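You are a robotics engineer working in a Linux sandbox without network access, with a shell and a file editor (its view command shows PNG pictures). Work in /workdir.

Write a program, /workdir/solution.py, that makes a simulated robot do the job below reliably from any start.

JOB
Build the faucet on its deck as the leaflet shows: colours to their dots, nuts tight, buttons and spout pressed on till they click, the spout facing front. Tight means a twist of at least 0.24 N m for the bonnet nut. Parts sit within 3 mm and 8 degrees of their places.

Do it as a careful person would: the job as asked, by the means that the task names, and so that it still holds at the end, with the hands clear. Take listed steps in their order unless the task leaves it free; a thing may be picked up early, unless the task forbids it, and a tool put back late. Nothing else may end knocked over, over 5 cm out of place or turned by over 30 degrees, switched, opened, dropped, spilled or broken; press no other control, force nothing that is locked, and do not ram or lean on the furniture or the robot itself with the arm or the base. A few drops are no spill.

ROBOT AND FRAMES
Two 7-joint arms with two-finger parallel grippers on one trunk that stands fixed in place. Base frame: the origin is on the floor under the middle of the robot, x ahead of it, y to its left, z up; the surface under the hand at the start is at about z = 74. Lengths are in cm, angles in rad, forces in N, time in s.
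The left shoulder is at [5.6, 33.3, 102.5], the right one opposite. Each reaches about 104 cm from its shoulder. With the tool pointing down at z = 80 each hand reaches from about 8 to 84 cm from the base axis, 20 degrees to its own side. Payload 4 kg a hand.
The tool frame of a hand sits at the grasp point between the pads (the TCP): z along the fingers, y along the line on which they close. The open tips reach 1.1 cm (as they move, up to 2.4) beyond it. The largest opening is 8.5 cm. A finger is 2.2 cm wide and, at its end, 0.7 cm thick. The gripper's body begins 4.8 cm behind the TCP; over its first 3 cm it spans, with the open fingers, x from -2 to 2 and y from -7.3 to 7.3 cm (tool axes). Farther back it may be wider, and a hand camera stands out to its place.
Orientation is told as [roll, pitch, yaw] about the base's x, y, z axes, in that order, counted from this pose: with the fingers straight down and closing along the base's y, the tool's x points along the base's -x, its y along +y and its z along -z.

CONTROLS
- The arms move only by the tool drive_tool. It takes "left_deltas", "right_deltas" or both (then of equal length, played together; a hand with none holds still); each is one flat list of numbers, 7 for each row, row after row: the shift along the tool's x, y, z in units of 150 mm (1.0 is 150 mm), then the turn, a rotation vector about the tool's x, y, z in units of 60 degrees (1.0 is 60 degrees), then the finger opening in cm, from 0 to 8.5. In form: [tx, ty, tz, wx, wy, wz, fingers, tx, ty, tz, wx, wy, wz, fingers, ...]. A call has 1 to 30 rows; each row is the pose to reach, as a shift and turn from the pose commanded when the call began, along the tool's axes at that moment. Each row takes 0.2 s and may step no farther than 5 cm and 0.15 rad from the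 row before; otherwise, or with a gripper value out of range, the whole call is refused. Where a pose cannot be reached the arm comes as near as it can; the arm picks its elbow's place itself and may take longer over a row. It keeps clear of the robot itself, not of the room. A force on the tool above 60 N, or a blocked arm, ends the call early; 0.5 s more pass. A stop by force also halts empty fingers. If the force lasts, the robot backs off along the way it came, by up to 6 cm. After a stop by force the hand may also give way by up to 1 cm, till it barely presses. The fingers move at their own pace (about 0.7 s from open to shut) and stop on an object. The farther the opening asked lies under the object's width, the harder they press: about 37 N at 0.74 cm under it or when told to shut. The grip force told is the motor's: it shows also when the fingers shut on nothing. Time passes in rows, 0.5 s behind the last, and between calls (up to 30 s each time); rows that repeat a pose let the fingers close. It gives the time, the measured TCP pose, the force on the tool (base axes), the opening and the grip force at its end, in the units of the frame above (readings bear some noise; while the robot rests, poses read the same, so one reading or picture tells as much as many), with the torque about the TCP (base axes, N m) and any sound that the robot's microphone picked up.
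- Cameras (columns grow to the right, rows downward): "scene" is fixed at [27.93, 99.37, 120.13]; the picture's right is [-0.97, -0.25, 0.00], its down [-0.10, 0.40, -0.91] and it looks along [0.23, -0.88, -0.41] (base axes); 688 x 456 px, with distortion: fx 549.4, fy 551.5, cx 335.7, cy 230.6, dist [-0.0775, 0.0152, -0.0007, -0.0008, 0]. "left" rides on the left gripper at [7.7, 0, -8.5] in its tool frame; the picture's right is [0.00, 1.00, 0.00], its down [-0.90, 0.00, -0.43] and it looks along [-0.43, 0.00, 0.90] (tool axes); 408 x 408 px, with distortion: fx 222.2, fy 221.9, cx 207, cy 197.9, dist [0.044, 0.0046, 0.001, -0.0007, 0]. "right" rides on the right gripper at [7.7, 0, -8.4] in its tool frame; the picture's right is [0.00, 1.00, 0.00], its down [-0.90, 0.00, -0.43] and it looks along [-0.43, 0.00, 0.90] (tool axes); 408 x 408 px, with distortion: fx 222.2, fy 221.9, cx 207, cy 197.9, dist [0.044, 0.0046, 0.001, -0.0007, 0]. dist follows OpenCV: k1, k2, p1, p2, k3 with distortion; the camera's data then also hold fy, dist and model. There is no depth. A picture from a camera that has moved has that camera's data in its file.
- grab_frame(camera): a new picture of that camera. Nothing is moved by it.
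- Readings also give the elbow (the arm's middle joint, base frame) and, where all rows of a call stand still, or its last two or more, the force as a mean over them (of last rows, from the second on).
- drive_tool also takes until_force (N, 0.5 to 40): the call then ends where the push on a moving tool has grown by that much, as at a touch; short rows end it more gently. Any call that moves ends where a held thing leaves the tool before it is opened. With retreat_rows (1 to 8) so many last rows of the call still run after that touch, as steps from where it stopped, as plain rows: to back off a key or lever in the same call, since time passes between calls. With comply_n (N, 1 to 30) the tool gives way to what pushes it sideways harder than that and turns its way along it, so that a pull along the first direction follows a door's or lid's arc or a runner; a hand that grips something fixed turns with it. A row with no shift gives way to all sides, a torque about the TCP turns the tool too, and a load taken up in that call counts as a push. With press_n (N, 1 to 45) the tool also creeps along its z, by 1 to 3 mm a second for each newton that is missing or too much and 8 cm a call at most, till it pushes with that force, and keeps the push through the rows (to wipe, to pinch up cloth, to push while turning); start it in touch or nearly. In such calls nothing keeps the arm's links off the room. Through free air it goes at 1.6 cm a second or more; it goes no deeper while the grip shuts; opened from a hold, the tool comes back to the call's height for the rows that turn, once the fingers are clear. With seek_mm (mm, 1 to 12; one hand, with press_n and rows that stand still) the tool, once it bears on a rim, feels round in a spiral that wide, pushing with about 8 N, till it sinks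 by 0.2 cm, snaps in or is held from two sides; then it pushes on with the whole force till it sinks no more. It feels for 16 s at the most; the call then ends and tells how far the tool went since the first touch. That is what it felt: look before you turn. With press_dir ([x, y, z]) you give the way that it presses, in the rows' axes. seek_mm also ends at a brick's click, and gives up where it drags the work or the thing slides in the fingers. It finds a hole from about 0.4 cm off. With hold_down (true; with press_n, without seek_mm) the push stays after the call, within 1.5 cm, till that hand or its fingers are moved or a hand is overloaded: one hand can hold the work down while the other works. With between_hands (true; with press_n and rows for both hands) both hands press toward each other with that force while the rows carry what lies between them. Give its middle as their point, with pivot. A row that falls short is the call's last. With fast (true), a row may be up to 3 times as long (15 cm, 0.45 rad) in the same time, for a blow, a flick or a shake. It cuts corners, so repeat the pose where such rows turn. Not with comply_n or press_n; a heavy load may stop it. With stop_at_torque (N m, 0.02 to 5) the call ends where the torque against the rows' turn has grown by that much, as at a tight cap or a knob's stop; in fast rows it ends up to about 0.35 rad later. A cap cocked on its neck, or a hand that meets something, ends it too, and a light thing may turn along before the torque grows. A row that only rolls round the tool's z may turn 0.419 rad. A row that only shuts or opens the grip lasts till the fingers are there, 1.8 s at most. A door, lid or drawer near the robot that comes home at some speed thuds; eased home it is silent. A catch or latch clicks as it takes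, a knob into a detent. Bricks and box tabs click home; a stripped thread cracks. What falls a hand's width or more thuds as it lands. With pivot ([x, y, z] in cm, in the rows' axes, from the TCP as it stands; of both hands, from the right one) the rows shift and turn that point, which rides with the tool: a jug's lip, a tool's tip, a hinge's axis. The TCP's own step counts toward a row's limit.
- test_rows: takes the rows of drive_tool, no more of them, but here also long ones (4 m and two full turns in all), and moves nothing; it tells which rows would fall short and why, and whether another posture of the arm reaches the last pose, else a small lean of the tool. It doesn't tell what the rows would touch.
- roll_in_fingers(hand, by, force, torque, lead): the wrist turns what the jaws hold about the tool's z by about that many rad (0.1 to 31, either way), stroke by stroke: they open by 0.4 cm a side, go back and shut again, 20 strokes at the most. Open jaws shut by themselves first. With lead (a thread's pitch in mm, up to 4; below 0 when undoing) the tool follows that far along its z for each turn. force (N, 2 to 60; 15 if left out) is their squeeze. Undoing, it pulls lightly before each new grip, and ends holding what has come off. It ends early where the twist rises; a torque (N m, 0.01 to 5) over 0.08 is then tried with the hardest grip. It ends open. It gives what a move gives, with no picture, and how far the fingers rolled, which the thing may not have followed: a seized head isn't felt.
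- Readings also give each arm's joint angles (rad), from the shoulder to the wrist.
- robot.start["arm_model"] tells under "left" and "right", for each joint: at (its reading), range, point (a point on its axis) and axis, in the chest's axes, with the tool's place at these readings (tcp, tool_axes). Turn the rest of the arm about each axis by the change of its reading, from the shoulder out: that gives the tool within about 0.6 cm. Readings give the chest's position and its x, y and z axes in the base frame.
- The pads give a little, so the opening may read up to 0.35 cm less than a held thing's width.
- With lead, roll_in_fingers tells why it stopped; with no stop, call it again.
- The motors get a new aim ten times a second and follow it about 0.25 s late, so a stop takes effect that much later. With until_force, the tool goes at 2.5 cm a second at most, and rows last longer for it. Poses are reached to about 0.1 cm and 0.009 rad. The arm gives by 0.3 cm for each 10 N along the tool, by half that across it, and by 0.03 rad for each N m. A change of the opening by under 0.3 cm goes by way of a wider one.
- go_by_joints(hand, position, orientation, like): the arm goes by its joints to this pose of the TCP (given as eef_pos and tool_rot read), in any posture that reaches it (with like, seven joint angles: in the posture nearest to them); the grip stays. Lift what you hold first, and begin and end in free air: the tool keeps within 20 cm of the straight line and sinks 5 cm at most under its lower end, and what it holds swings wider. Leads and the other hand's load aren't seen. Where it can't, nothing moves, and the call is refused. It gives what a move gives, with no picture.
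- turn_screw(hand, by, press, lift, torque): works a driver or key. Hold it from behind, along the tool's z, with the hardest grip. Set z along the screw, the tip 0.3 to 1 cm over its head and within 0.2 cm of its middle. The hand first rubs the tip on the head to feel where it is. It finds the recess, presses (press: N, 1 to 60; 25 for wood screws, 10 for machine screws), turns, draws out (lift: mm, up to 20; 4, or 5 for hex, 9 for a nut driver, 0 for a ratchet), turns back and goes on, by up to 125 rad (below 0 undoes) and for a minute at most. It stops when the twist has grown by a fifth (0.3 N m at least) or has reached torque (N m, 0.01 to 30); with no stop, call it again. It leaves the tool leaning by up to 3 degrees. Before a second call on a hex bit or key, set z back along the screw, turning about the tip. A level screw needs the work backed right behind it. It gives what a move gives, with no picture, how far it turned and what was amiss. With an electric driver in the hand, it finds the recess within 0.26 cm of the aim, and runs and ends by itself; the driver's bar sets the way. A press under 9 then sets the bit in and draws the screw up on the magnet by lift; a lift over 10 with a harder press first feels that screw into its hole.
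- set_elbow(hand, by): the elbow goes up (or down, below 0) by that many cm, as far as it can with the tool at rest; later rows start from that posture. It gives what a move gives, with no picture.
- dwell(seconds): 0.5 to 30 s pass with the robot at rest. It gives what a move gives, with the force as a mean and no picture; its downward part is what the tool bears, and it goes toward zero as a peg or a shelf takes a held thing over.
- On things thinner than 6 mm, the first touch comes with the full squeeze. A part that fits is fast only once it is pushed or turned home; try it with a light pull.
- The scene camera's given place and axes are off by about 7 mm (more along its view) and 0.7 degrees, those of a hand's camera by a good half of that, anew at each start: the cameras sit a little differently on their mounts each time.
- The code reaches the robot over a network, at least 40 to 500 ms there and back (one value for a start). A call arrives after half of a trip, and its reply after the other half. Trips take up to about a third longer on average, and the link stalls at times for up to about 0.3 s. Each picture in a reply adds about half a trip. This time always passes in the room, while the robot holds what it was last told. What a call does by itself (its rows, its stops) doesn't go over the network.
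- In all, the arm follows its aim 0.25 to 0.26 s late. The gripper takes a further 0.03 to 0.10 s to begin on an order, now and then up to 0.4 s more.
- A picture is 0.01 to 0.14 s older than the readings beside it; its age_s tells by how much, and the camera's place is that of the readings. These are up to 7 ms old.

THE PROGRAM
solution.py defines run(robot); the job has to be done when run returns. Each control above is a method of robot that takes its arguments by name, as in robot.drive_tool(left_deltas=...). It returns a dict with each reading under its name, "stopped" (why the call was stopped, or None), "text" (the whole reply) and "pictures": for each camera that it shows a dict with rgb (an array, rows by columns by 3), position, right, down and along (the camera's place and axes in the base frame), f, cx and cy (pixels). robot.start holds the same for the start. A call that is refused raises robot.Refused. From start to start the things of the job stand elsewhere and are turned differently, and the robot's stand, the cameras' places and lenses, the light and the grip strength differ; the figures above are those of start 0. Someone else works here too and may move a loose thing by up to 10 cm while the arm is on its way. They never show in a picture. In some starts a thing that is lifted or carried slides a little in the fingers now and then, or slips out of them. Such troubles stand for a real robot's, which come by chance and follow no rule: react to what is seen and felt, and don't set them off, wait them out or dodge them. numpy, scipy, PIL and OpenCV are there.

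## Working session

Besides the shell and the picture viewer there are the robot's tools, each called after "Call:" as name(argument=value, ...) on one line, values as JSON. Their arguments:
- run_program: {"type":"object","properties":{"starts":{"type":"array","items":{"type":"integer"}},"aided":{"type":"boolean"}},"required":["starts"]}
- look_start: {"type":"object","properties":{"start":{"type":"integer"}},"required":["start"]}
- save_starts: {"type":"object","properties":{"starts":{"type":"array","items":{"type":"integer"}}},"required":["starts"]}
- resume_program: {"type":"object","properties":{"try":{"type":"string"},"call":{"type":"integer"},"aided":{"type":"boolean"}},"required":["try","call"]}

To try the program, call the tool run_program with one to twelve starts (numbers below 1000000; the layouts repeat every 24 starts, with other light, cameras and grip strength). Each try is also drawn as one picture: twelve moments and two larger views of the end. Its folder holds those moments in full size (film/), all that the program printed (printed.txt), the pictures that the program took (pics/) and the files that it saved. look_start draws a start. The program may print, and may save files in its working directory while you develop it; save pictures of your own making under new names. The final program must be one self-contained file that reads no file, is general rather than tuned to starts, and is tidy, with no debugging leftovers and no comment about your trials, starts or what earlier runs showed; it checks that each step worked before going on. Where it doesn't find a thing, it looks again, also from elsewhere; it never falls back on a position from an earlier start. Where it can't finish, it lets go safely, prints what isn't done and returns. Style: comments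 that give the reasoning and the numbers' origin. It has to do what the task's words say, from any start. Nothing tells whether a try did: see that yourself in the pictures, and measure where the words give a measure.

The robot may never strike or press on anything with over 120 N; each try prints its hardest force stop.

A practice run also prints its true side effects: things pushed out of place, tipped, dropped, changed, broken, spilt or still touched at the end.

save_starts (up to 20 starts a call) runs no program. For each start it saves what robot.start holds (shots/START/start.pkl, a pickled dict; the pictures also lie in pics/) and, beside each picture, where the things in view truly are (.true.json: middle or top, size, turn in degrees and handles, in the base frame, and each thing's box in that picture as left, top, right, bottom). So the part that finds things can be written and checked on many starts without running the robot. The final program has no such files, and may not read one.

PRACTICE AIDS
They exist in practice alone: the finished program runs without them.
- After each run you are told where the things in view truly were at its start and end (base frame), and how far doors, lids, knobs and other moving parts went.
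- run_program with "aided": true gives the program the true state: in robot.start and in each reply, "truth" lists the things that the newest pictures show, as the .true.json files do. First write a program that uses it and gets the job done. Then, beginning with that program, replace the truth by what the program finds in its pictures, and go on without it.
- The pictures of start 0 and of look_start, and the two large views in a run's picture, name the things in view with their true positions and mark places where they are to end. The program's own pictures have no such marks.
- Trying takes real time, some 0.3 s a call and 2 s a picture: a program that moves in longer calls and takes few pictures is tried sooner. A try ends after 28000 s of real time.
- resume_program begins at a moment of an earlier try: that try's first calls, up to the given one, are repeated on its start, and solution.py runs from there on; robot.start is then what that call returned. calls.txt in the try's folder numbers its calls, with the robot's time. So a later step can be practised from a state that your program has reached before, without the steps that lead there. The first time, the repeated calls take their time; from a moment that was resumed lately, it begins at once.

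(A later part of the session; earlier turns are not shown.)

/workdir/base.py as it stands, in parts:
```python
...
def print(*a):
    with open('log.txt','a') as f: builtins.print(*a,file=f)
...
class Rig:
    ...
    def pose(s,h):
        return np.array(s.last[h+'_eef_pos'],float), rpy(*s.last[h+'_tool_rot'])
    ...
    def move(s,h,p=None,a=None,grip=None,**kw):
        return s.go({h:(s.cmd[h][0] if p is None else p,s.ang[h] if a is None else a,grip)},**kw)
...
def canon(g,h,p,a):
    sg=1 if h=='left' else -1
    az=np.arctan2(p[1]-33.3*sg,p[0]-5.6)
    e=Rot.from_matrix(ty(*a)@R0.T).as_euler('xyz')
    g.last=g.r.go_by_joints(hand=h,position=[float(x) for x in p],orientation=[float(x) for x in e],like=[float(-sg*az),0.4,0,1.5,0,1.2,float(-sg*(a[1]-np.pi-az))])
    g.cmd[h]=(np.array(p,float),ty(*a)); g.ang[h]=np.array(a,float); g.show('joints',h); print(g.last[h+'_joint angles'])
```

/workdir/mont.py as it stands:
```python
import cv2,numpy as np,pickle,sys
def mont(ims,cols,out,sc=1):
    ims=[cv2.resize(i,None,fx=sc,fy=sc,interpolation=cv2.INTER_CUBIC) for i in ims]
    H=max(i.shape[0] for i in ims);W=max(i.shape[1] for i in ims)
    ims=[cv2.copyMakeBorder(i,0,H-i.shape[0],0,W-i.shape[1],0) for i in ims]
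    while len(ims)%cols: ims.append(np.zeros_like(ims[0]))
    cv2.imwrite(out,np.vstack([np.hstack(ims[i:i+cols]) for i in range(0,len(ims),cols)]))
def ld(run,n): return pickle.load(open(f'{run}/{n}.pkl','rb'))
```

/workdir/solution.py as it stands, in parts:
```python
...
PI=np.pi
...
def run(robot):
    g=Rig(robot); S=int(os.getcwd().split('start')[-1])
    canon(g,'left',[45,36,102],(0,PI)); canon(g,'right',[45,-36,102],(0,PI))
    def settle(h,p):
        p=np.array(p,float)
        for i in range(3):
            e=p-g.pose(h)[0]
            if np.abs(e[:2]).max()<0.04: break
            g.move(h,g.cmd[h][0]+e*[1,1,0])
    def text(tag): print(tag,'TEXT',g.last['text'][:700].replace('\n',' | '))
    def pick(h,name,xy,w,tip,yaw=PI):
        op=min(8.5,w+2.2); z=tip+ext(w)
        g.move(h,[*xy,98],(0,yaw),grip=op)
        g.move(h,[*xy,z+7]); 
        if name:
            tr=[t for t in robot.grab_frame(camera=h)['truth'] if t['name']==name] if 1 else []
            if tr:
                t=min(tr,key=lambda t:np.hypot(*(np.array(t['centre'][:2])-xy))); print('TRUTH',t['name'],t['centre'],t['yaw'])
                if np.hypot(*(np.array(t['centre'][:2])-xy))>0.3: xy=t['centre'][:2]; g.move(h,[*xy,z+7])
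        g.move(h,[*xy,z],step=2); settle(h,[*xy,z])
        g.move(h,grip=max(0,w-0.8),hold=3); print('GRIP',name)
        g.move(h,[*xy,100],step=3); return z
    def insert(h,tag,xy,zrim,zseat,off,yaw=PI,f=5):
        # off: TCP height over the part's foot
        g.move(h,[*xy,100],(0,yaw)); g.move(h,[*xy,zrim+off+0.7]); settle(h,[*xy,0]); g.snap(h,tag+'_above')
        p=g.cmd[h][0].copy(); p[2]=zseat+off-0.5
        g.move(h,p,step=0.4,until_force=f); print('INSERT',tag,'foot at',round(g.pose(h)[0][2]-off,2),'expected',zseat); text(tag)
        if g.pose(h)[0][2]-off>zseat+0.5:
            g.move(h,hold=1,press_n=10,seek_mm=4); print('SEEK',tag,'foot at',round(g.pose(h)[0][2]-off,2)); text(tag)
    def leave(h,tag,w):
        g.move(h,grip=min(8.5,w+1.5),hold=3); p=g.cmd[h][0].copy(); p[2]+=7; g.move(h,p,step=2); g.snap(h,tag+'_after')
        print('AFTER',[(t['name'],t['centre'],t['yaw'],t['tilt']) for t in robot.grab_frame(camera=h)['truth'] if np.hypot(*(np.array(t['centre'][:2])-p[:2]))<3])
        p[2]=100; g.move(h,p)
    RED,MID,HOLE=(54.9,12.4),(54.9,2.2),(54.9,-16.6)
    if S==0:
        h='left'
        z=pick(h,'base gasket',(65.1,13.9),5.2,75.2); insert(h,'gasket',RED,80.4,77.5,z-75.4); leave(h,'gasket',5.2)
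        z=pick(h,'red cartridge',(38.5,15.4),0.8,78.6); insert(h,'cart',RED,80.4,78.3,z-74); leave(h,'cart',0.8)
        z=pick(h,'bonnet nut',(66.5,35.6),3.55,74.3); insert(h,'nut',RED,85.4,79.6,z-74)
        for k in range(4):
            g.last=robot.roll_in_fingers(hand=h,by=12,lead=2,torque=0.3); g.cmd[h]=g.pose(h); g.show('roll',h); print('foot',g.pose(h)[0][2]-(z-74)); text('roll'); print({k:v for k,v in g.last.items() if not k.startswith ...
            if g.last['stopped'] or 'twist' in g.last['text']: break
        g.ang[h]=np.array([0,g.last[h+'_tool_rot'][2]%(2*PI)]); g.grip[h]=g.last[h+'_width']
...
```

```bash
cd /workdir && grep -E "INSERT|SEEK|PRESS|AFTER|TRUTH|foot|roll|GRIP" runs/010_start0/log.txt | grep -v TEXT | cut -c1-330; echo; grep -E "^(roll|press) TEXT" runs/010_start0/log.txt | cut -c1-800
```

```text
TRUTH base gasket [65.1, 13.9, 75.6] -88.0
GRIP base gasket
INSERT gasket foot at 77.63 expected 77.5
AFTER [('base gasket', [55.0, 12.4, 77.6], -88.0, 0)]
TRUTH red cartridge [38.5, 15.4, 77.6] 116.0
GRIP red cartridge
INSERT cart foot at 78.13 expected 78.3
AFTER [('base gasket', [55.0, 12.4, 77.6], -88.0, 0), ('red cartridge', [54.9, 12.4, 81.8], 116.0, 0)]
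TRUTH bonnet nut [66.5, 35.6, 74.8] 73.0
GRIP bonnet nut
INSERT nut foot at 80.09 expected 79.6
roll l t 151.9 [54.92, 12.39, 82.43] [0.005, -0.005, 0.567] err [0. 0. 0.] F [-0.3, -0.4, 0.5] T [-0.02, 0.03, 0.02] w 5.2 0.1 None []
foot 79.82783196240028
{'stopped': None, 'time_s': 151.9, 'fingers rolled': 12.008, 'strokes': 5, 'pictures': {}}
roll l t 193.5 [54.93, 12.44, 82.29] [-0.004, -0.014, 0.735] err [0. 0. 0.] F [-1.1, -0.9, 0.0] T [0.01, 0.03, -0.02] w 5.2 0.0 the twist at the wrist rose to the torque asked for []
foot 79.68783196240028
{'stopped': 'the twist at the wrist rose to the torque asked for', 'time_s': 193.5, 'fingers rolled': 6.842, 'strokes': 4, 'pictures': {}}
AFTER [('base gasket', [55.0, 12.4, 77.6], -88.0, 0), ('red cartridge', [54.9, 12.4, 81.8], 116.0, 0), ('bonnet nut', [54.9, 12.4, 80.4], 56.0, 0)]
TRUTH valve cover [53.8, 53.8, 76.3] -70.0
GRIP valve cover
INSERT cover foot at 77.73 expected 77.9
AFTER [('base gasket', [55.0, 12.4, 77.6], -88.0, 0), ('red cartridge', [54.9, 12.4, 81.8], 116.0, 0), ('valve cover', [54.9, 12.3, 80.1], -73.0, 0), ('bonnet nut', [54.9, 12.4, 80.4], 56.0, 0)]
TRUTH cross handle [70.5, -25.0, 75.0] -90.0
GRIP cross handle
INSERT handle foot at 82.15 expected 82.6
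AFTER [('base gasket', [55.0, 12.4, 77.6], -88.0, 0), ('red cartridge', [54.9, 12.4, 81.8], 116.0, 0), ('valve cover', [54.9, 12.3, 80.1], -73.0, 0), ('bonnet nut', [54.9, 12.4, 80.4], 56.0, 0)]
TRUTH red index button [56.9, 41.8, 74.7] 90.0
GRIP red index button
INSERT btn foot at 84.73 expected 84.6
PRESS 10 foot 84.7283226152298
PRESS 20 foot 84.7183226152298
PRESS 35 foot 84.5283226152298
AFTER [('base gasket', [55.0, 12.4, 77.6], -88.0, 0), ('red cartridge', [54.9, 12.4, 81.8], 116.0, 0), ('valve cover', [54.9, 12.3, 80.1], -73.0, 0), ('bonnet nut', [54.9, 12.4, 80.4], 56.0, 0), ('red index button', [54.9, 12.4, 85.2], 106.0, 0)]

roll TEXT time_s: 151.9 | left_eef_pos: [54.92, 12.39, 82.43] | left_tool_rot: [0.005, -0.005, 0.567] | left_force: [-0.3, -0.4, 0.5] | left_mean force: [-0.03, 0.16, -0.05] | left_torque: [-0.02, 0.03, 0.02] | left_width: 5.2 | left_gripper_force: 0.1 | left_joint angles: [0.03, 0.867, -0.672, 1.484, 0.606, 1.005, 1.714] | left_elbow: [37.9, 32.56, 130.04] | right_eef_pos: [44.98, -35.99, 102.03] | right_tool_rot: [-0.002, -0.003, -3.138] | right_force: [0.2, 0.5, -0.7] | right_mean force: [-0.15, -0.1, -0.12] | right_torque: [0.02, -0.04, 0.01] | right_width: 8.52 | right_gripper_force: 0.1 | right_joint angles: [-0.202, 0.237, -0.154, 1.676, 0.037, 1.236, 0.044] | right_elbow: [15.48, -35.76, 143.41] | chest position: [0.0, 0.01, 102.4
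roll TEXT time_s: 193.5 | left_eef_pos: [54.93, 12.44, 82.29] | left_tool_rot: [-0.004, -0.014, 0.735] | left_force: [-1.1, -0.9, 0.0] | left_mean force: [0.07, -0.04, -0.22] | left_torque: [0.01, 0.03, -0.02] | left_width: 5.2 | left_gripper_force: 0.0 | left_joint angles: [0.068, 0.84, -0.592, 1.501, 0.546, 0.962, 1.585] | left_elbow: [36.79, 31.51, 130.92] | right_eef_pos: [44.99, -35.99, 102.03] | right_tool_rot: [-0.002, -0.003, -3.138] | right_force: [0.9, 0.5, 0.1] | right_mean force: [0.13, 0.02, -0.09] | right_torque: [-0.04, 0.0, -0.02] | right_width: 8.52 | right_gripper_force: 0.0 | right_joint angles: [-0.202, 0.237, -0.154, 1.676, 0.037, 1.236, 0.044] | right_elbow: [15.48, -35.76, 143.41] | chest position: [0.0, 0.01, 102.4
press TEXT time_s: 304.0 | left_eef_pos: [55.0, 12.36, 87.4] | left_tool_rot: [0.0, 0.002, -3.14] | left_force: [0.5, -0.4, 0.4] | left_torque: [0.04, -0.02, 0.01] | left_width: 1.87 | left_gripper_force: 36.3 | left_joint angles: [0.356, 0.686, -0.07, 1.45, 0.052, 1.007, -0.44] | left_elbow: [31.0, 24.27, 134.92] | right_eef_pos: [45.02, -36.11, 101.81] | right_tool_rot: [0.002, 0.002, -3.14] | right_force: [-0.7, -0.5, -0.5] | right_torque: [0.02, -0.03, 0.0] | right_width: 4.84 | right_gripper_force: 0.1 | right_joint angles: [-0.07, 0.229, 0.016, 1.689, -0.003, 1.222, 0.087] | right_elbow: [15.66, -34.1, 143.65] | left joints allow a turn about the tool's z of: [4.189, -3.316] | chest position: [0.0, 0.01, 102.48] | chest axes: [[1.0, 
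press TEXT time_s: 306.6 | left_eef_pos: [55.0, 12.36, 87.39] | left_tool_rot: [0.0, 0.003, -3.138] | left_force: [0.3, -0.4, 0.5] | left_torque: [-0.06, -0.01, 0.02] | left_width: 1.87 | left_gripper_force: 36.8 | left_joint angles: [0.356, 0.684, -0.068, 1.45, 0.052, 1.005, -0.44] | left_elbow: [31.13, 23.97, 135.15] | right_eef_pos: [45.02, -36.11, 101.81] | right_tool_rot: [0.002, 0.002, -3.14] | right_force: [-1.1, 0.3, -0.3] | right_torque: [0.02, -0.02, -0.01] | right_width: 4.84 | right_gripper_force: 0.0 | right_joint angles: [-0.07, 0.229, 0.016, 1.689, -0.003, 1.222, 0.087] | right_elbow: [15.66, -34.1, 143.65] | left joints allow a turn about the tool's z of: [4.189, -3.316] | chest position: [0.0, 0.01, 102.48] | chest axes: [
press TEXT time_s: 310.0 | left_eef_pos: [55.07, 12.37, 87.2] | left_tool_rot: [0.003, 0.0, 3.137] | left_force: [-6.7, 4.1, 23.7] | left_mean force: [-6.55, 3.88, 23.99] | left_torque: [0.09, 0.16, 0.04] | left_width: 1.87 | left_gripper_force: 37.3 | left_joint angles: [0.351, 0.691, -0.073, 1.447, 0.051, 1.004, -0.428] | left_elbow: [31.21, 24.3, 134.84] | right_eef_pos: [44.97, -36.11, 101.84] | right_tool_rot: [0.002, 0.002, -3.14] | right_force: [-0.3, -0.3, -0.1] | right_mean force: [-0.07, -0.09, -0.11] | right_torque: [-0.02, -0.03, 0.01] | right_width: 4.84 | right_gripper_force: 0.0 | right_joint angles: [-0.07, 0.229, 0.016, 1.689, -0.003, 1.222, 0.087] | right_elbow: [15.66, -34.1, 143.65] | left joints allow a turn about the 
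```

```bash
cd /workdir && grep -E -B1 "INSERT|SEEK|PRESS|GRIP spout" runs/010_start24/log.txt | grep -v TEXT | grep -v '^--' | cut -c1-260; grep AFTER runs/010_start24/log.txt | cut -c1-400
```

```text
drive r t 44.6 [54.96, 2.19, 79.48] [-0.002, -0.002, -3.138] err [0.05 0.18 0.63] F [-1.0, -0.1, 0.5] T [-0.05, -0.02, -0.04] w 5.2 24.3 stopped in row 19 (right hand): the force on the tool changed by as much as was asked; the commanded pose now lies on the r
INSERT gasket foot at 77.63 expected 77.5
drive r t 74.4 [54.97, 2.22, 81.01] [0.002, 0.0, 3.138] err [0.08 0.04 0.83] F [-0.1, -0.9, 0.1] T [-0.01, 0.01, 0.04] w 2.74 24.3 stopped in row 17 (right hand): the force on the tool changed by as much as was asked; the commanded pose now lies on the row's l
INSERT bush foot at 78.23 expected 77.9
drive r t 88.2 [61.95, -25.47, 76.22] [0.0, 0.0, -3.136] err [ 0.05  0.03 -0.01] F [0.8, -0.4, -0.5] T [0.05, 0.01, 0.02] w 5.16 23.9 None []
GRIP spout flange
drive r t 103.7 [55.01, 2.22, 80.01] [0.002, 0.0, -3.136] err [-0.04 -0.04  0.38] F [-0.7, 0.2, 0.1] T [0.0, 0.01, -0.02] w 5.16 24.4 stopped in row 18 (right hand): the force on the tool changed by as much as was asked; the commanded pose now lies on the row'
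INSERT flange foot at 77.78 expected 77.9
drive r t 125.5 [59.3, -46.18, 85.11] [-0.002, 0.002, 3.141] err [-0.25 -0.08  0.01] F [0.6, 0.1, 0.0] T [0.03, -0.05, 0.0] w 1.81 18.3 None []
GRIP spout
drive r t 142.1 [54.83, 2.37, 93.15] [0.002, -0.002, 3.055] err [0.07 0.05 3.75] F [-0.1, 0.0, -1.9] T [0.0, -0.06, 0.02] w 1.81 18.3 stopped in row 5 (right hand): the force on the tool changed by as much as was asked; the commanded pose now lies on the row's
INSERT spout foot at 83.15 expected 79.9
drive r t 150.9 [54.37, 2.49, 90.85] [0.024, -0.016, 3.042] err [-0.46  0.12 -2.3 ] F [0.3, -0.4, -1.5] T [0.07, -0.01, 0.0] w 1.81 18.2 stopped in row 2 (right hand): it sank and bears again, or is held from two sides; the commanded pose is now the measured o
SEEK spout foot at 80.85
drive r t 153.9 [54.43, 2.36, 89.95] [0.009, 0.001, 3.047] err [ 0.06 -0.13  0.7 ] F [0.6, -0.6, -0.5] T [0.0, -0.02, 0.01] w 1.81 18.4 stopped in row 12 (right hand): the force on the tool changed by as much as was asked; the commanded pose now lies on the ro
PRESS 10 foot 79.95
drive r t 157.2 [54.65, 2.23, 89.56] [-0.004, 0.007, 3.051] err [ 0.22 -0.13  1.21] F [-2.8, -5.8, 16.6] T [-0.06, 0.0, -0.01] w 1.81 17.8 None [('heard', 'snap')]
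PRESS 20 foot 79.56
drive r t 160.4 [54.75, 2.19, 88.26] [-0.009, 0.001, 3.051] err [ 0.1  -0.04  0.3 ] F [-2.4, -7.4, 20.6] T [0.14, 0.0, 0.13] w 1.81 18.2 None []
PRESS 35 foot 78.26
drive r t 190.8 [54.93, -16.54, 79.69] [0.009, -0.011, -3.14] err [-0.35  0.07  0.31] F [-0.3, -0.8, 0.5] T [0.04, 0.01, 0.0] w 4.06 24.3 stopped in row 6 (right hand): the force on the tool changed by as much as was asked; the commanded pose now lies on the r
INSERT collar foot at 75.51 expected 75.7
drive r t 217.7 [55.05, -16.5, 86.72] [0.005, 0.003, -3.14] err [0.03 0.04 0.21] F [-0.7, -0.3, 3.5] T [-0.07, -0.03, -0.01] w 3.49 25.0 None []
INSERT sprayer foot at 76.21 expected 76.5
AFTER [('base gasket', [55.0, 2.2, 77.6], -88.0, 0)]
AFTER [('base gasket', [55.0, 2.2, 77.6], -88.0, 0), ('swivel bush', [55.0, 2.2, 79.2], 102.0, 0)]
AFTER [('base gasket', [55.0, 2.2, 77.6], -88.0, 0), ('spout flange', [55.0, 2.2, 78.5], -95.0, 0), ('swivel bush', [55.0, 2.2, 79.2], 102.0, 0)]
AFTER [('base gasket', [55.0, 2.2, 77.6], -88.0, 0), ('spout flange', [55.0, 2.2, 78.5], -95.0, 0), ('swivel bush', [55.0, 2.2, 79.2], 102.0, 0)]
AFTER [('sprayer collar', [54.9, -16.6, 77.1], -74.0, 0)]
AFTER [('sprayer collar', [55.0, -16.5, 77.1], -75.0, 0), ('side sprayer', [55.0, -16.5, 81.6], -65.0, 0)]
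```

```bash
cd /workdir && grep -v TEXT runs/010_start0/log.txt | tail -42 | cut -c1-230; grep -E "^press TEXT" runs/010_start24/log.txt | cut -c1-60;  cat runs/010_start0/printed.txt | tail -5; tail -40 runs/010_start0/calls.txt | cut -c1-150 | head -12
```

```text
drive r t 248.9 [70.42, -24.9, 76.67] [0.002, -0.007, 2.361] err [-0.16  0.2  -0.06] F [0.0, 0.4, 0.4] T [0.01, 0.0, 0.0] w 5.51 0.0 None []
drive r t 250.3 [70.58, -25.05, 76.7] [0.002, -0.007, 2.361] err [-0.08  0.15 -0.03] F [-0.2, 0.3, 0.2] T [0.0, 0.02, -0.02] w 5.51 0.1 None []
drive r t 251.7 [70.48, -25.08, 76.71] [0.002, -0.007, 2.361] err [-0.1   0.07 -0.02] F [-0.1, 0.7, 0.6] T [0.04, -0.03, -0.03] w 5.51 0.0 None []
drive r t 253.7 [70.47, -25.08, 76.7] [0.002, -0.007, 2.361] err [-0.11  0.07 -0.03] F [0.7, 0.5, -0.3] T [0.01, 0.05, 0.01] w 3.3 35.8 None []
GRIP cross handle
drive r t 256.6 [70.54, -25.29, 99.85] [0.0, -0.005, 2.361] err [ 0.04 -0.29 -0.15] F [-0.2, -0.6, 0.5] T [0.0, -0.02, 0.01] w 2.45 0.1 stopped in row 10 (right hand): the held thing left the tool; the commanded pose is now the me
drive r t 260.3 [54.86, 12.54, 99.87] [0.001, -0.001, -2.356] err [-0.04  0.14 -0.13] F [0.2, -0.9, 0.4] T [0.01, 0.02, 0.02] w 2.45 0.1 None []
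drive r t 262.1 [54.87, 12.43, 88.75] [0.001, -0.001, -2.358] err [-0.03  0.03 -0.08] F [-0.4, 0.3, 0.3] T [-0.03, -0.01, -0.01] w 2.45 0.1 None []
drive r t 265.9 [54.84, 12.37, 84.88] [0.001, -0.001, -2.358] err [-0.06 -0.03  0.05] F [-1.6, 0.4, 1.3] T [0.03, 0.0, 0.0] w 2.45 0.0 None []
INSERT handle foot at 82.15 expected 82.6
drive r t 267.5 [54.84, 12.48, 84.78] [0.001, -0.001, -2.358] err [ 0.    0.11 -0.1 ] F [0.3, -0.3, 1.1] T [-0.02, 0.0, 0.02] w 4.83 0.1 None []
drive r t 269.5 [54.92, 12.35, 91.83] [0.001, -0.001, -2.358] err [ 0.08 -0.02 -0.05] F [-0.9, 0.3, -0.2] T [0.02, -0.02, 0.03] w 4.83 0.1 None []
AFTER [('base gasket', [55.0, 12.4, 77.6], -88.0, 0), ('red cartridge', [54.9, 12.4, 81.8], 116.0, 0), ('valve cover', [54.9, 12.3, 80.1], -73.0, 0), ('bonnet nut', [54.9, 12.4, 80.4], 56.0, 0)]
drive r t 272.0 [54.9, 12.38, 99.98] [0.001, 0.0, -2.358] err [ 0.06  0.01 -0.02] F [0.2, -0.1, 0.4] T [-0.01, -0.01, 0.0] w 4.89 0.0 None []
drive r t 275.6 [45.0, -36.07, 101.82] [0.0, 0.002, -3.14] err [ 0.   -0.07 -0.18] F [-0.6, 0.6, 0.6] T [0.01, 0.0, -0.03] w 4.84 0.0 None []
drive l t 277.5 [56.96, 41.67, 98.09] [0.0, 0.0, -3.14] err [ 0.06 -0.13  0.09] F [-0.2, -0.3, 0.2] T [-0.01, 0.03, -0.01] w 4.14 0.1 None []
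drive l t 279.4 [57.06, 41.78, 83.89] [0.0, 0.0, -3.14] err [ 0.16 -0.02  0.22] F [-0.1, -0.7, -0.2] T [-0.02, 0.0, -0.02] w 4.14 0.1 None []
TRUTH red index button [56.9, 41.8, 74.7] 90.0
drive l t 281.9 [56.84, 41.79, 76.83] [0.0, 0.002, -3.14] err [-0.06 -0.01  0.16] F [0.4, 0.7, -0.4] T [0.01, -0.01, 0.05] w 4.14 0.1 None []
drive l t 283.2 [56.95, 41.81, 76.87] [0.0, 0.002, -3.14] err [-0.01  0.    0.2 ] F [-0.2, -0.4, 0.3] T [0.0, 0.0, -0.03] w 4.14 0.0 None []
drive l t 284.6 [56.87, 41.69, 76.86] [0.0, 0.002, -3.14] err [-0.04 -0.11  0.19] F [-0.2, 0.0, 0.3] T [0.01, 0.01, 0.01] w 4.14 0.1 None []
drive l t 286.0 [56.94, 41.8, 76.84] [0.0, 0.002, -3.14] err [ 0.   -0.11  0.17] F [0.0, -0.3, 0.3] T [-0.02, 0.03, -0.02] w 4.14 0.0 None []
drive l t 288.1 [56.94, 41.8, 76.84] [0.0, 0.002, -3.14] err [ 0.   -0.11  0.17] F [0.5, 0.0, -0.2] T [0.02, -0.02, 0.01] w 1.87 36.2 None []
GRIP red index button
drive l t 290.9 [56.94, 41.72, 100.37] [0.0, 0.002, -3.14] err [ 0.04 -0.08  0.37] F [-0.8, 0.2, -0.4] T [0.0, 0.02, -0.02] w 1.87 37.0 None []
drive l t 293.5 [54.96, 12.22, 100.28] [0.0, 0.002, -3.14] err [ 0.06 -0.18  0.28] F [0.3, -0.1, -0.7] T [0.02, 0.0, 0.01] w 1.87 36.4 None []
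drive l t 295.3 [54.85, 12.11, 88.88] [0.0, 0.002, -3.14] err [-0.05 -0.29  0.11] F [0.2, -0.2, 0.6] T [-0.02, 0.0, -0.02] w 1.87 36.7 None []
drive l t 296.7 [54.86, 12.48, 88.96] [0.0, 0.002, -3.14] err [-0.09 -0.21  0.19] F [-0.1, 0.7, 0.7] T [0.04, 0.01, 0.05] w 1.87 36.7 None []
drive l t 298.0 [54.98, 12.49, 88.95] [0.0, 0.002, -3.14] err [-0.01 -0.12  0.18] F [-0.6, -0.6, -0.5] T [0.02, 0.0, 0.0] w 1.87 36.7 None []
drive l t 299.4 [54.99, 12.41, 88.92] [0.0, 0.002, -3.14] err [ 0.08 -0.11  0.15] F [0.0, 0.4, -0.5] T [0.02, 0.02, 0.03] w 1.87 37.1 None []
drive l t 302.0 [55.0, 12.36, 87.4] [0.0, 0.002, -3.14] err [ 0.09 -0.16  0.63] F [0.3, 0.3, 0.9] T [0.03, -0.01, 0.02] w 1.87 36.9 stopped in row 7 (left hand): the force on the tool changed by as much as was asked; the commanded
INSERT btn foot at 84.73 expected 84.6
drive l t 304.0 [55.0, 12.36, 87.4] [0.0, 0.002, -3.14] err [0.  0.  1.6] F [0.5, -0.4, 0.4] T [0.04, -0.02, 0.01] w 1.87 36.3 stopped in row 6 (left hand): the force on the tool changed by as much as was asked; the commanded pose
PRESS 10 foot 84.7283226152298
drive l t 306.6 [55.0, 12.36, 87.39] [0.0, 0.003, -3.138] err [0.   0.   1.59] F [0.3, -0.4, 0.5] T [-0.06, -0.01, 0.02] w 1.87 36.8 stopped in row 9 (left hand): the force on the tool changed by as much as was asked; the commande
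PRESS 20 foot 84.7183226152298
drive l t 310.0 [55.07, 12.37, 87.2] [0.003, 0.0, 3.137] err [0.07 0.01 1.41] F [-6.7, 4.1, 23.7] T [0.09, 0.16, 0.04] w 1.87 37.3 None []
PRESS 35 foot 84.5283226152298
drive l t 312.0 [54.98, 12.34, 85.76] [-0.002, -0.009, -3.138] err [-0.09 -0.03 -1.44] F [-0.2, -0.2, 0.8] T [0.0, -0.01, -0.04] w 3.36 0.1 None []
drive l t 314.0 [55.03, 12.22, 92.76] [-0.002, -0.009, -3.138] err [-0.04 -0.15 -1.44] F [-0.1, 0.0, 0.2] T [0.0, 0.02, 0.02] w 3.36 0.0 None []
AFTER [('base gasket', [55.0, 12.4, 77.6], -88.0, 0), ('red cartridge', [54.9, 12.4, 81.8], 116.0, 0), ('valve cover', [54.9, 12.3, 80.1], -73.0, 0), ('bonnet nut', [54.9, 12.4, 80.4], 56.0, 0), ('red index button', [54.9, 12.4, 8
drive l t 316.5 [55.04, 12.31, 98.56] [-0.002, -0.007, -3.138] err [-0.03 -0.06 -1.44] F [0.0, -0.4, 0.0] T [0.02, 0.02, 0.0] w 3.36 0.0 None []
press TEXT time_s: 153.9 | left_eef_pos: [45.0, 36.0, 101.99
press TEXT time_s: 157.2 | left_eef_pos: [44.96, 35.98, 102.
press TEXT time_s: 160.4 | left_eef_pos: [44.95, 35.98, 102.
86 247.5 s drive_tool
87 248.9 s drive_tool
88 250.3 s drive_tool
89 251.7 s drive_tool
90 253.7 s drive_tool
91 256.6 s drive_tool
92 260.3 s drive_tool
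93 262.1 s drive_tool
94 262.4 s grab_frame
95 265.9 s drive_tool
96 267.5 s drive_tool
97 269.5 s drive_tool
```

View /workdir/runs/010_start24/film.png

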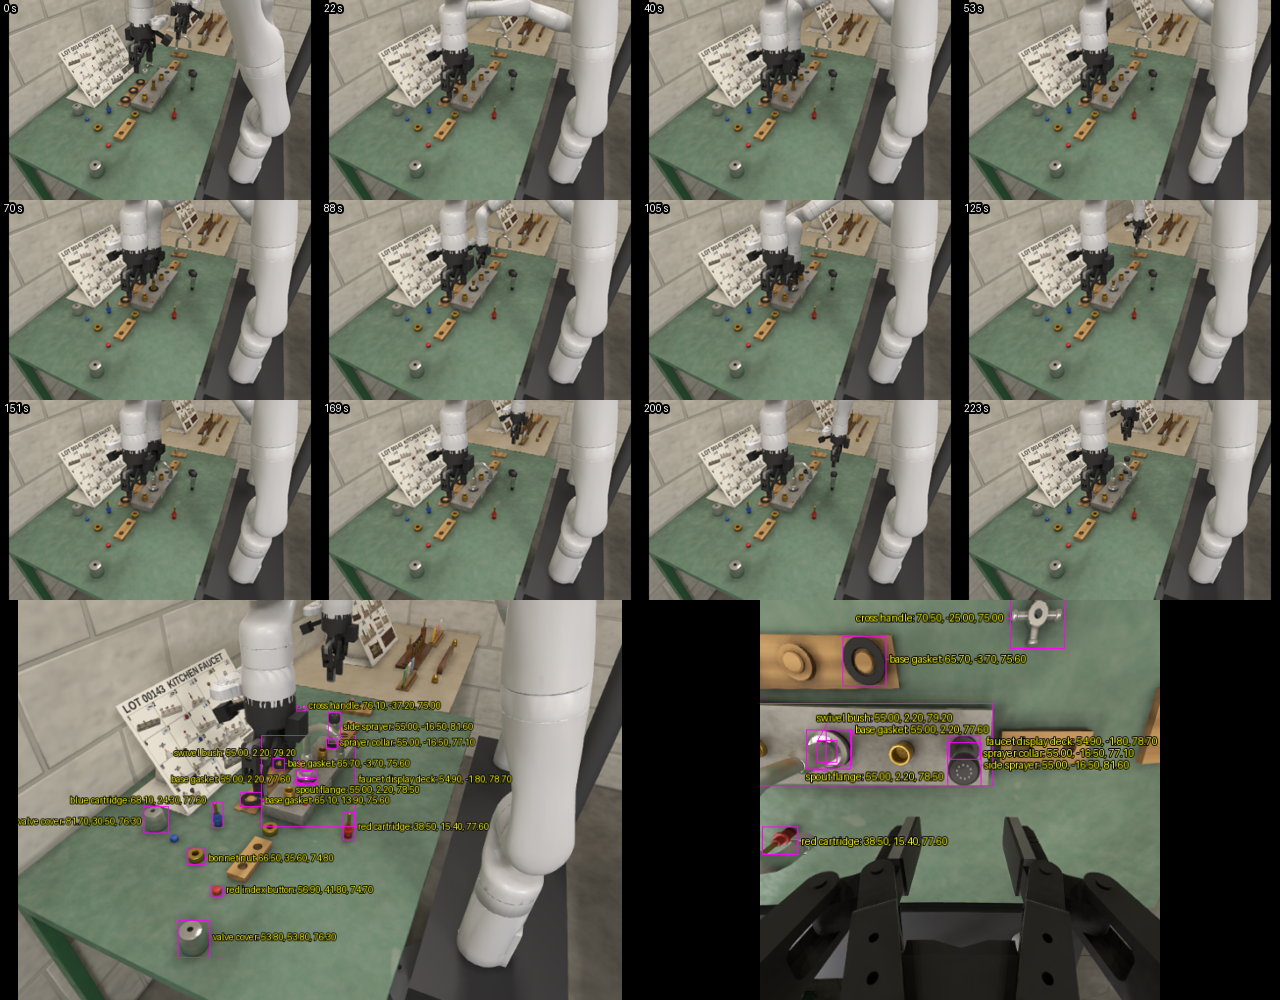

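```bash
cd /workdir && grep -v TEXT runs/010_start0/log.txt | tail -48 | head -7 | cut -c1-150; sed -n 78,88p runs/010_start0/calls.txt
python3 - <<'E'
s=open('solution.py').read()
i=s.index("    if S==0:")
s=s[:i]+'''    g.ang['left']=np.array([0,PI]); g.ang['right']=np.array([0,PI]); g.grip={'left':6,'right':8.5}
    h='right'
    z=pick(h,'cross handle',(70.5,-25),3.3,74.4,0.75*PI); insert(h,'handle',RED,85.4,82.6,z-74,1.25*PI)
    g.move(h,g.cmd[h][0]-[0,0,0.6],step=0.15,until_force=10); print('PRESS foot',g.pose(h)[0][2]-(z-74)); g.cmd[h]=g.pose(h)
    leave(h,'handle',3.3)
    g.move(h,[45,-36,102],(0,PI)); h='left'
    z=pick(h,'red index button',(56.9,41.8),1.88,74.25); insert(h,'btn',RED,85.4,84.4,z-74,f=3); g.cmd[h]=g.pose(h)
    leave(h,'btn',1.88)
    g.move(h,[*RED,90],grip=0); settle(h,[*RED,90]); g.move(h,[*RED,87],step=0.3,until_force=3); print('TOP',g.pose(h)[0][2]-2.4)
    for f in (8,14,20,28,38):
        g.move(h,hold=4,press_n=f); print('PRESS',f,'top',g.pose(h)[0][2]-2.4); text('press')
    leave(h,'btn2',0)
'''
s=s.replace("    canon(g,'left',[45,36,102],(0,PI)); canon(g,'right',[45,-36,102],(0,PI))\n","").replace("g.move(h,grip=max(0,w-0.8),hold=3)","g.move(h,grip=max(0,w-1.5),hold=4)").replace("g.move(h,[*xy,100],step=3); return z","z=g.pose(h)[0][2]; g.move(h,[*xy,100],step=3); return z")
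open('solution.py','w').write(s)
E
```

```text
drive l t 237.8 [54.7, 12.48, 99.89] [0.0, 0.002, -3.14] err [-0.14  0.18 -0.11] F [1.0, 0.9, -0.3] T [-0.03, -0.02, -0.01] w 6.11 0.1 None []
drive l t 240.4 [44.95, 41.89, 102.15] [0.0, 0.002, -3.138] err [-0.05 -0.11  0.15] F [0.1, 0.1, 0.2] T [-0.02, 0.03, -0.02] w 6.11 0.0 None []
drive r t 243.1 [70.74, -24.8, 97.99] [0.002, -0.007, 2.361] err [ 0.24  0.2  -0.01] F [-0.2, 0.7, -0.2] T [0.03, 0.02, -0.02] w 5.51 0.0 None []
drive r t 245.1 [70.33, -24.91, 83.67] [0.002, -0.007, 2.361] err [-0.17  0.09 -0.06] F [0.3, 0.7, 0.0] T [0.04, 0.04, 0.01] w 5.51 0.2 None []
TRUTH cross handle [70.5, -25.0, 75.0] -90.0
drive r t 247.5 [70.42, -24.9, 76.66] [0.002, -0.007, 2.361] err [-0.08  0.1  -0.07] F [-0.3, 0.2, -0.1] T [-0.02, 0.0, 0.02] w 5.51 0.0 None []
drive r t 248.9 [70.42, -24.9, 76.67] [0.002, -0.007, 2.361] err [-0.16  0.2  -0.06] F [0.0, 0.4, 0.4] T [0.01, 0.0, 0.0] w 5.51 0.0 None []
78 235.1 s drive_tool
79 235.4 s grab_frame
80 235.9 s grab_frame
81 237.8 s drive_tool
82 240.4 s drive_tool
83 243.1 s drive_tool
84 245.1 s drive_tool
85 245.3 s grab_frame
86 247.5 s drive_tool
87 248.9 s drive_tool
88 250.3 s drive_tool
```

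Call:
resume_program(try="010_start0", call=82, aided=true)

```text
start 0: the program ran to its end; ended at 337 s after 56 calls; force stops 0; side effects: fa button hot is still touched; picture: runs/011_start0/film.png
truly, at the start (base frame, cm): faucet display deck middle [54.9, -1.8, 78.7], turned -90.0 degrees; base gasket middle [65.1, 13.9, 75.6], turned -88.0 degrees; base gasket middle [65.4, 5.1, 75.6], turned -88.0 degrees; base gasket middle [65.7, -3.7, 75.6], turned -88.0 degrees; red cartridge middle [38.5, 15.4, 77.6], turned 116.0 degrees; valve cover middle [53.8, 53.8, 76.3], turned -70.0 degrees; cross handle middle [70.5, -25.0, 75.0], turned -90.0 degrees; blue cartridge middle [68.1, 24.3, 77.6], turned -55.0 degrees; valve cover middle [81.7, 30.5, 76.3], turned -52.0 degrees; cross handle middle [76.1, -37.2, 75.0], turned -16.0 degrees; spout flange middle [61.9, -25.5, 74.7], turned -95.0 degrees; swivel bush middle [68.9, -15.9, 75.0], turned 102.0 degrees; sprayer collar middle [42.1, -24.9, 75.5], turned -77.0 degrees; side sprayer middle [37.4, -10.2, 79.4], turned -65.0 degrees; bonnet nut middle [66.5, 35.6, 74.8], turned 73.0 degrees; red index button middle [56.9, 41.8, 74.7], turned 90.0 degrees
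truly, at the end (base frame, cm): faucet display deck middle [54.9, -1.8, 78.7], turned -90.0 degrees; base gasket middle [55.0, 12.4, 77.6], turned -88.0 degrees; base gasket middle [65.4, 5.1, 75.6], turned -88.0 degrees; base gasket middle [65.7, -3.7, 75.6], turned -88.0 degrees; red cartridge middle [54.9, 12.4, 81.8], turned 116.0 degrees; valve cover middle [54.9, 12.3, 80.1], turned -73.0 degrees; blue cartridge middle [68.1, 24.3, 77.6], turned -55.0 degrees; valve cover middle [81.7, 30.5, 76.3], turned -52.0 degrees; cross handle middle [76.1, -37.2, 75.0], turned -16.0 degrees; spout flange middle [61.9, -25.5, 74.7], turned -95.0 degrees; swivel bush middle [68.9, -15.9, 75.0], turned 102.0 degrees; sprayer collar middle [42.1, -24.9, 75.5], turned -77.0 degrees; side sprayer middle [37.4, -10.2, 79.4], turned -65.0 degrees; red index button middle [54.7, 12.5, 96.3], turned 103.0 degrees; bonnet nut middle [55.7, 21.3, 74.8], turned -90.0 degrees; blue index button middle [74.5, 32.9, 74.7], turned 82.0 degrees
```

```bash
cd /workdir; grep -v TEXT runs/011_start0/log.txt | cut -c1-260
```

```text
drive r t 243.1 [70.76, -24.94, 97.98] [-0.002, -0.003, 2.358] err [ 0.26  0.06 -0.02] F [0.4, -0.8, 0.7] T [0.02, 0.0, -0.02] w 5.54 0.1 None []
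drive r t 245.0 [70.41, -25.14, 83.69] [-0.002, -0.003, 2.358] err [-0.09 -0.14 -0.04] F [-0.4, 0.2, 0.5] T [0.01, 0.03, 0.0] w 5.54 0.0 None []
TRUTH cross handle [70.5, -25.0, 75.0] -90.0
drive r t 247.5 [70.48, -25.07, 76.67] [-0.002, -0.003, 2.358] err [-0.02 -0.07 -0.06] F [-0.6, -0.1, 0.9] T [0.01, 0.01, 0.01] w 5.54 0.1 None []
drive r t 248.8 [70.48, -24.97, 76.7] [-0.002, -0.003, 2.358] err [-0.04 -0.04 -0.03] F [0.0, 0.7, 0.1] T [0.01, 0.0, -0.02] w 5.54 0.1 None []
drive r t 251.0 [70.48, -24.98, 76.7] [-0.002, -0.003, 2.358] err [-0.04 -0.05 -0.03] F [-1.1, -0.4, 0.3] T [-0.01, -0.05, -0.01] w 3.27 37.0 None []
GRIP cross handle
drive r t 254.0 [70.66, -25.15, 100.01] [-0.002, -0.003, 2.358] err [ 0.16 -0.15  0.01] F [0.2, 0.5, 0.6] T [0.0, -0.03, 0.0] w 1.86 0.0 stopped in row 10 (right hand): the held thing left the tool; the commanded pose is now the measured one [('heard', 'thud')
drive r t 257.6 [54.8, 12.53, 99.9] [0.004, 0.0, -2.358] err [-0.1   0.13 -0.1 ] F [0.3, 1.0, -0.2] T [0.02, 0.01, 0.0] w 1.86 0.0 None []
drive r t 259.3 [54.95, 12.28, 88.7] [0.004, 0.0, -2.36] err [ 0.05 -0.12 -0.1 ] F [0.0, 0.5, 0.6] T [0.03, 0.01, -0.02] w 1.86 0.1 None []
drive r t 260.7 [54.83, 12.43, 88.77] [0.004, 0.0, -2.36] err [-0.02 -0.09 -0.03] F [0.5, -0.4, 0.5] T [0.0, 0.03, 0.0] w 1.86 0.1 None []
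drive r t 262.1 [54.91, 12.44, 88.75] [0.004, 0.0, -2.36] err [-0.01 -0.05 -0.05] F [0.1, 0.8, -0.1] T [0.05, 0.03, 0.01] w 1.86 0.0 None []
drive r t 265.9 [54.92, 12.49, 84.92] [0.002, 0.0, -2.358] err [ 0.   -0.    0.12] F [-0.9, -1.2, 2.1] T [0.01, 0.06, 0.03] w 1.86 0.2 None []
INSERT handle foot at 82.22 expected 82.6
drive r t 267.9 [54.93, 12.51, 84.92] [0.002, 0.001, -2.36] err [0.01 0.02 0.6 ] F [-2.3, -2.2, 10.7] T [-0.06, 0.14, 0.02] w 1.86 0.2 None []
PRESS foot 82.22
drive r t 269.9 [54.93, 12.47, 84.22] [-0.005, 0.004, -2.351] err [ 0.   -0.04 -0.7 ] F [-0.3, -0.6, 0.3] T [0.0, -0.02, 0.03] w 4.85 0.0 None []
drive r t 271.9 [55.06, 12.43, 91.24] [-0.005, 0.004, -2.351] err [ 0.13 -0.08 -0.68] F [0.4, 0.0, 0.1] T [-0.01, 0.01, 0.03] w 4.85 0.0 None []
AFTER [('base gasket', [55.0, 12.4, 77.6], -88.0, 0), ('red cartridge', [54.9, 12.4, 81.8], 116.0, 0), ('valve cover', [54.9, 12.3, 80.1], -73.0, 0), ('bonnet nut', [54.9, 12.4, 80.4], 56.0, 0)]
drive r t 274.4 [54.99, 12.52, 99.38] [-0.002, -0.002, -2.349] err [ 0.06  0.01 -0.62] F [0.2, -0.3, -0.3] T [0.0, 0.01, -0.03] w 4.85 0.1 None []
drive r t 278.1 [45.22, -36.15, 101.48] [0.0, -0.003, -3.138] err [ 0.22 -0.15 -0.52] F [0.4, 0.4, -0.2] T [-0.01, 0.06, -0.04] w 4.85 0.1 None []
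drive l t 279.9 [57.0, 41.8, 98.13] [0.0, 0.0, -3.139] err [0.1  0.   0.13] F [0.2, -0.1, 0.5] T [0.01, -0.01, 0.0] w 4.11 0.1 None []
drive l t 281.9 [56.84, 41.85, 83.64] [0.0, 0.001, -3.139] err [-0.06  0.05 -0.03] F [0.3, -0.4, 0.0] T [0.02, 0.01, 0.02] w 4.11 0.1 None []
TRUTH red index button [56.9, 41.8, 74.7] 90.0
drive l t 284.3 [56.81, 41.72, 76.73] [0.0, 0.001, -3.139] err [-0.09 -0.08  0.06] F [-0.7, 0.3, -0.9] T [0.0, -0.04, 0.01] w 4.11 0.0 None []
drive l t 285.7 [56.92, 41.75, 76.74] [0.0, 0.001, -3.139] err [-0.07 -0.13  0.07] F [0.6, 0.3, 0.1] T [0.0, 0.01, -0.01] w 4.11 0.0 None []
drive l t 287.1 [56.86, 41.84, 76.73] [0.0, 0.001, -3.139] err [-0.11 -0.09  0.06] F [0.1, -0.4, 0.7] T [-0.01, -0.02, 0.02] w 4.11 0.1 None []
drive l t 288.5 [57.0, 41.85, 76.73] [0.0, 0.001, -3.139] err [-0.01 -0.04  0.06] F [-0.5, 0.4, -0.2] T [-0.03, 0.03, 0.01] w 4.11 0.0 None []
drive l t 290.7 [57.01, 41.82, 76.75] [0.0, 0.001, -3.139] err [ 0.   -0.07  0.08] F [-0.9, 0.0, 0.2] T [0.01, -0.01, 0.0] w 1.89 36.7 None []
GRIP red index button
drive l t 293.4 [56.95, 41.71, 100.16] [0.0, 0.001, -3.139] err [ 0.05 -0.09  0.16] F [0.6, -0.3, 0.3] T [0.0, 0.03, 0.02] w 1.89 37.0 None []
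drive l t 296.0 [54.72, 12.24, 100.07] [0.0, 0.0, 3.136] err [-0.18 -0.16  0.07] F [0.8, 0.5, -0.5] T [0.01, 0.03, 0.0] w 1.89 37.0 None []
drive l t 297.8 [54.9, 12.5, 88.86] [0.0, 0.0, 3.136] err [0.   0.1  0.01] F [0.4, -0.4, 0.0] T [0.0, 0.0, -0.01] w 1.89 36.9 None []
drive l t 299.2 [54.97, 12.36, 88.88] [0.0, 0.0, 3.136] err [0.07 0.06 0.03] F [0.5, -0.5, 0.9] T [0.01, 0.02, 0.01] w 1.89 37.0 None []
drive l t 300.6 [54.97, 12.36, 88.88] [0.0, 0.0, 3.136] err [0.14 0.02 0.03] F [0.1, 0.6, -0.8] T [-0.01, 0.01, 0.0] w 1.89 36.5 None []
drive l t 302.0 [54.81, 12.35, 88.88] [0.0, 0.0, 3.136] err [ 0.05 -0.03  0.03] F [0.0, -0.3, -0.4] T [0.0, 0.01, 0.01] w 1.89 36.8 None []
drive l t 304.0 [54.76, 12.37, 88.1] [0.0, 0.0, 3.136] err [ 0.   -0.01  1.45] F [-1.1, 0.0, 1.0] T [0.02, 0.02, -0.04] w 1.89 36.8 stopped in row 4 (left hand): the force on the tool changed by as much as was asked; the commanded pose now lies on the row's li
INSERT btn foot at 85.35 expected 84.4
drive l t 307.3 [55.06, 12.37, 87.25] [0.0, 0.005, -3.136] err [ 0.3   0.   -0.85] F [-0.2, 0.1, -0.2] T [0.02, 0.02, -0.03] w 1.89 36.7 stopped in row 2 (left hand): it sank and bears again, or is held from two sides; the commanded pose is now the measured on
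SEEK btn foot at 84.5
drive l t 308.9 [55.06, 12.37, 87.24] [0.0, 0.005, 3.138] err [ 0.    0.   -0.01] F [0.1, -0.2, 0.0] T [-0.01, 0.03, 0.0] w 3.36 0.1 None []
drive l t 310.9 [55.16, 12.34, 94.1] [0.0, 0.005, 3.138] err [ 0.1  -0.03 -0.15] F [0.2, 0.3, 0.5] T [0.02, 0.0, -0.01] w 3.36 0.1 None []
AFTER [('base gasket', [55.0, 12.4, 77.6], -88.0, 0), ('red cartridge', [54.9, 12.4, 81.8], 116.0, 0), ('valve cover', [54.9, 12.3, 80.1], -73.0, 0), ('bonnet nut', [54.9, 12.4, 80.4], 56.0, 0), ('red index button', [54.9, 12.4, 85.2], 100.0, 0)]
drive l t 313.4 [55.15, 12.35, 99.91] [0.0, 0.005, 3.138] err [ 0.09 -0.02 -0.09] F [0.5, 0.7, -1.0] T [-0.01, 0.02, -0.02] w 3.36 0.0 None []
drive l t 315.1 [54.87, 12.3, 89.93] [0.0, 0.005, 3.138] err [-0.03 -0.1  -0.07] F [-0.2, 0.5, -0.7] T [-0.01, 0.02, 0.02] w 0.01 29.6 None []
drive l t 316.5 [54.94, 12.45, 89.94] [0.0, 0.005, 3.138] err [ 0.01 -0.05 -0.06] F [-0.1, -0.4, -0.3] T [-0.01, 0.01, 0.0] w 0.01 29.2 None []
drive l t 317.9 [54.86, 12.4, 89.94] [0.0, 0.005, 3.138] err [-0.03 -0.05 -0.06] F [0.5, -0.4, 0.8] T [-0.02, -0.02, 0.0] w 0.01 30.1 None []
drive l t 320.4 [54.83, 12.41, 88.29] [0.0, 0.003, 3.138] err [-0.07  0.01  1.29] F [-0.7, 0.5, 1.3] T [-0.01, 0.01, -0.01] w 0.01 26.9 stopped in row 9 (left hand): the force on the tool changed by as much as was asked; the commanded pose now lies on the row'
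TOP 85.89
drive l t 322.2 [54.86, 12.41, 88.27] [0.002, -0.002, -3.136] err [ 0.03  0.   -0.02] F [-2.9, 0.6, 8.6] T [0.03, 0.04, -0.01] w 0.01 26.9 None []
PRESS 8 top 85.86999999999999
drive l t 324.0 [54.85, 12.41, 88.26] [0.004, 0.002, 3.138] err [-0.01  0.   -0.01] F [-4.8, 2.9, 15.8] T [0.06, 0.12, 0.01] w 0.01 26.8 None []
PRESS 14 top 85.86
drive l t 325.8 [54.85, 12.39, 88.25] [-0.003, 0.005, 3.14] err [ 0.   -0.02 -0.01] F [-5.6, 2.6, 20.8] T [0.09, 0.12, -0.01] w 0.01 27.3 None []
PRESS 20 top 85.85
drive l t 327.6 [54.86, 12.39, 88.24] [0.0, 0.003, -3.135] err [ 0.01  0.   -0.01] F [-8.6, 4.2, 28.2] T [0.07, 0.19, -0.02] w 0.01 26.6 None []
PRESS 28 top 85.83999999999999
drive l t 329.4 [54.87, 12.41, 88.21] [0.0, 0.0, 3.141] err [ 0.01  0.02 -0.03] F [-11.2, 4.8, 38.4] T [0.17, 0.25, 0.0] w 0.01 27.4 None []
PRESS 38 top 85.80999999999999
drive l t 332.5 [55.17, 12.38, 86.56] [0.004, 0.0, 3.138] err [ 0.3  -0.03 -1.65] F [1.1, -0.5, 9.6] T [-0.01, -0.03, -0.02] w 1.84 11.6 None []
drive l t 334.5 [54.95, 12.45, 92.82] [-0.002, -0.01, 3.14] err [ 0.08  0.04 -2.39] F [0.3, 0.1, 0.2] T [0.02, -0.05, -0.01] w 1.84 11.7 None [('heard', 'pop')]
AFTER [('base gasket', [55.0, 12.4, 77.6], -88.0, 0), ('red cartridge', [54.9, 12.4, 81.8], 116.0, 0), ('valve cover', [54.9, 12.3, 80.1], -73.0, 0), ('bonnet nut', [54.9, 12.4, 80.4], 56.0, 0), ('red index button', [54.7, 12.4, 91.5], 103.0, 0)]
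drive l t 336.9 [54.9, 12.49, 97.7] [-0.002, -0.01, 3.14] err [ 0.03  0.08 -2.3 ] F [0.2, 0.2, 0.6] T [0.04, 0.0, 0.04] w 1.84 11.9 None []
```

```bash
cd /workdir && grep -v TEXT runs/011_start0/log.txt | grep -E "stopped|heard" | sed -E 's/.* w [0-9.]+ [0-9.]+ //' ; echo; grep -v TEXT runs/010_start0/log.txt | grep -E "stopped|heard" | sed -E 's/drive (.) t ([0-9.]+).* w [0-9.]+ [0-9.]+ /\2 /' | cut -c1-500; echo;  grep -v TEXT runs/010_start24/log.txt | grep -E "heard" | sed -E 's/drive (.) t ([0-9.]+).* w [0-9.]+ [0-9.]+ /\2 /'; cat runs/011_start0/printed.txt | tail; ls runs/011_start0/film
```

```text
stopped in row 10 (right hand): the held thing left the tool; the commanded pose is now the measured one [('heard', 'thud')]
stopped in row 4 (left hand): the force on the tool changed by as much as was asked; the commanded pose now lies on the row's line, as far along as the tool got []
stopped in row 2 (left hand): it sank and bears again, or is held from two sides; the commanded pose is now the measured one [('heard', 'snap')]
stopped in row 9 (left hand): the force on the tool changed by as much as was asked; the commanded pose now lies on the row's line, as far along as the tool got []
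None [('heard', 'pop')]

43.5 stopped in row 11 (left hand): the force on the tool changed by as much as was asked; the commanded pose now lies on the row's line, as far along as the tool got []
69.2 stopped in row 11 (left hand): the force on the tool changed by as much as was asked; the commanded pose now lies on the row's line, as far along as the tool got []
102.5 stopped in row 17 (left hand): the force on the tool changed by as much as was asked; the commanded pose now lies on the row's line, as far along as the tool got []
{'stopped': None, 'time_s': 151.9, 'fingers rolled': 12.008, 'strokes': 5, 'pictures': {}}
{'stopped': 'the twist at the wrist rose to the torque asked for', 'time_s': 193.5, 'fingers rolled': 6.842, 'strokes': 4, 'pictures': {}}
231.6 stopped in row 23 (left hand): the force on the tool changed by as much as was asked; the commanded pose now lies on the row's line, as far along as the tool got []
256.6 stopped in row 10 (right hand): the held thing left the tool; the commanded pose is now the measured one [('heard', 'thud')]
302.0 stopped in row 7 (left hand): the force on the tool changed by as much as was asked; the commanded pose now lies on the row's line, as far along as the tool got [('heard', 'snap')]
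304.0 stopped in row 6 (left hand): the force on the tool changed by as much as was asked; the commanded pose now lies on the row's line, as far along as the tool got []
306.6 stopped in row 9 (left hand): the force on the tool changed by as much as was asked; the commanded pose now lies on the row's line, as far along as the tool got []

157.2 None [('heard', 'snap')]
00_0s.png
01_16s.png
02_36s.png
03_50s.png
04_69s.png
05_82s.png
06_103s.png
07_194s.png
08_232s.png
09_259s.png
10_307s.png
11_337s.png
```

```bash
cd /workdir && python3 -c "
import cv2
from mont import *
mont([cv2.imread('runs/011_start0/film/'+n)[60:330,80:480] for n in ('08_232s.png','09_259s.png','10_307s.png','11_337s.png')],2,'v/a.png',1.3)"
```

```text
(no output)
```

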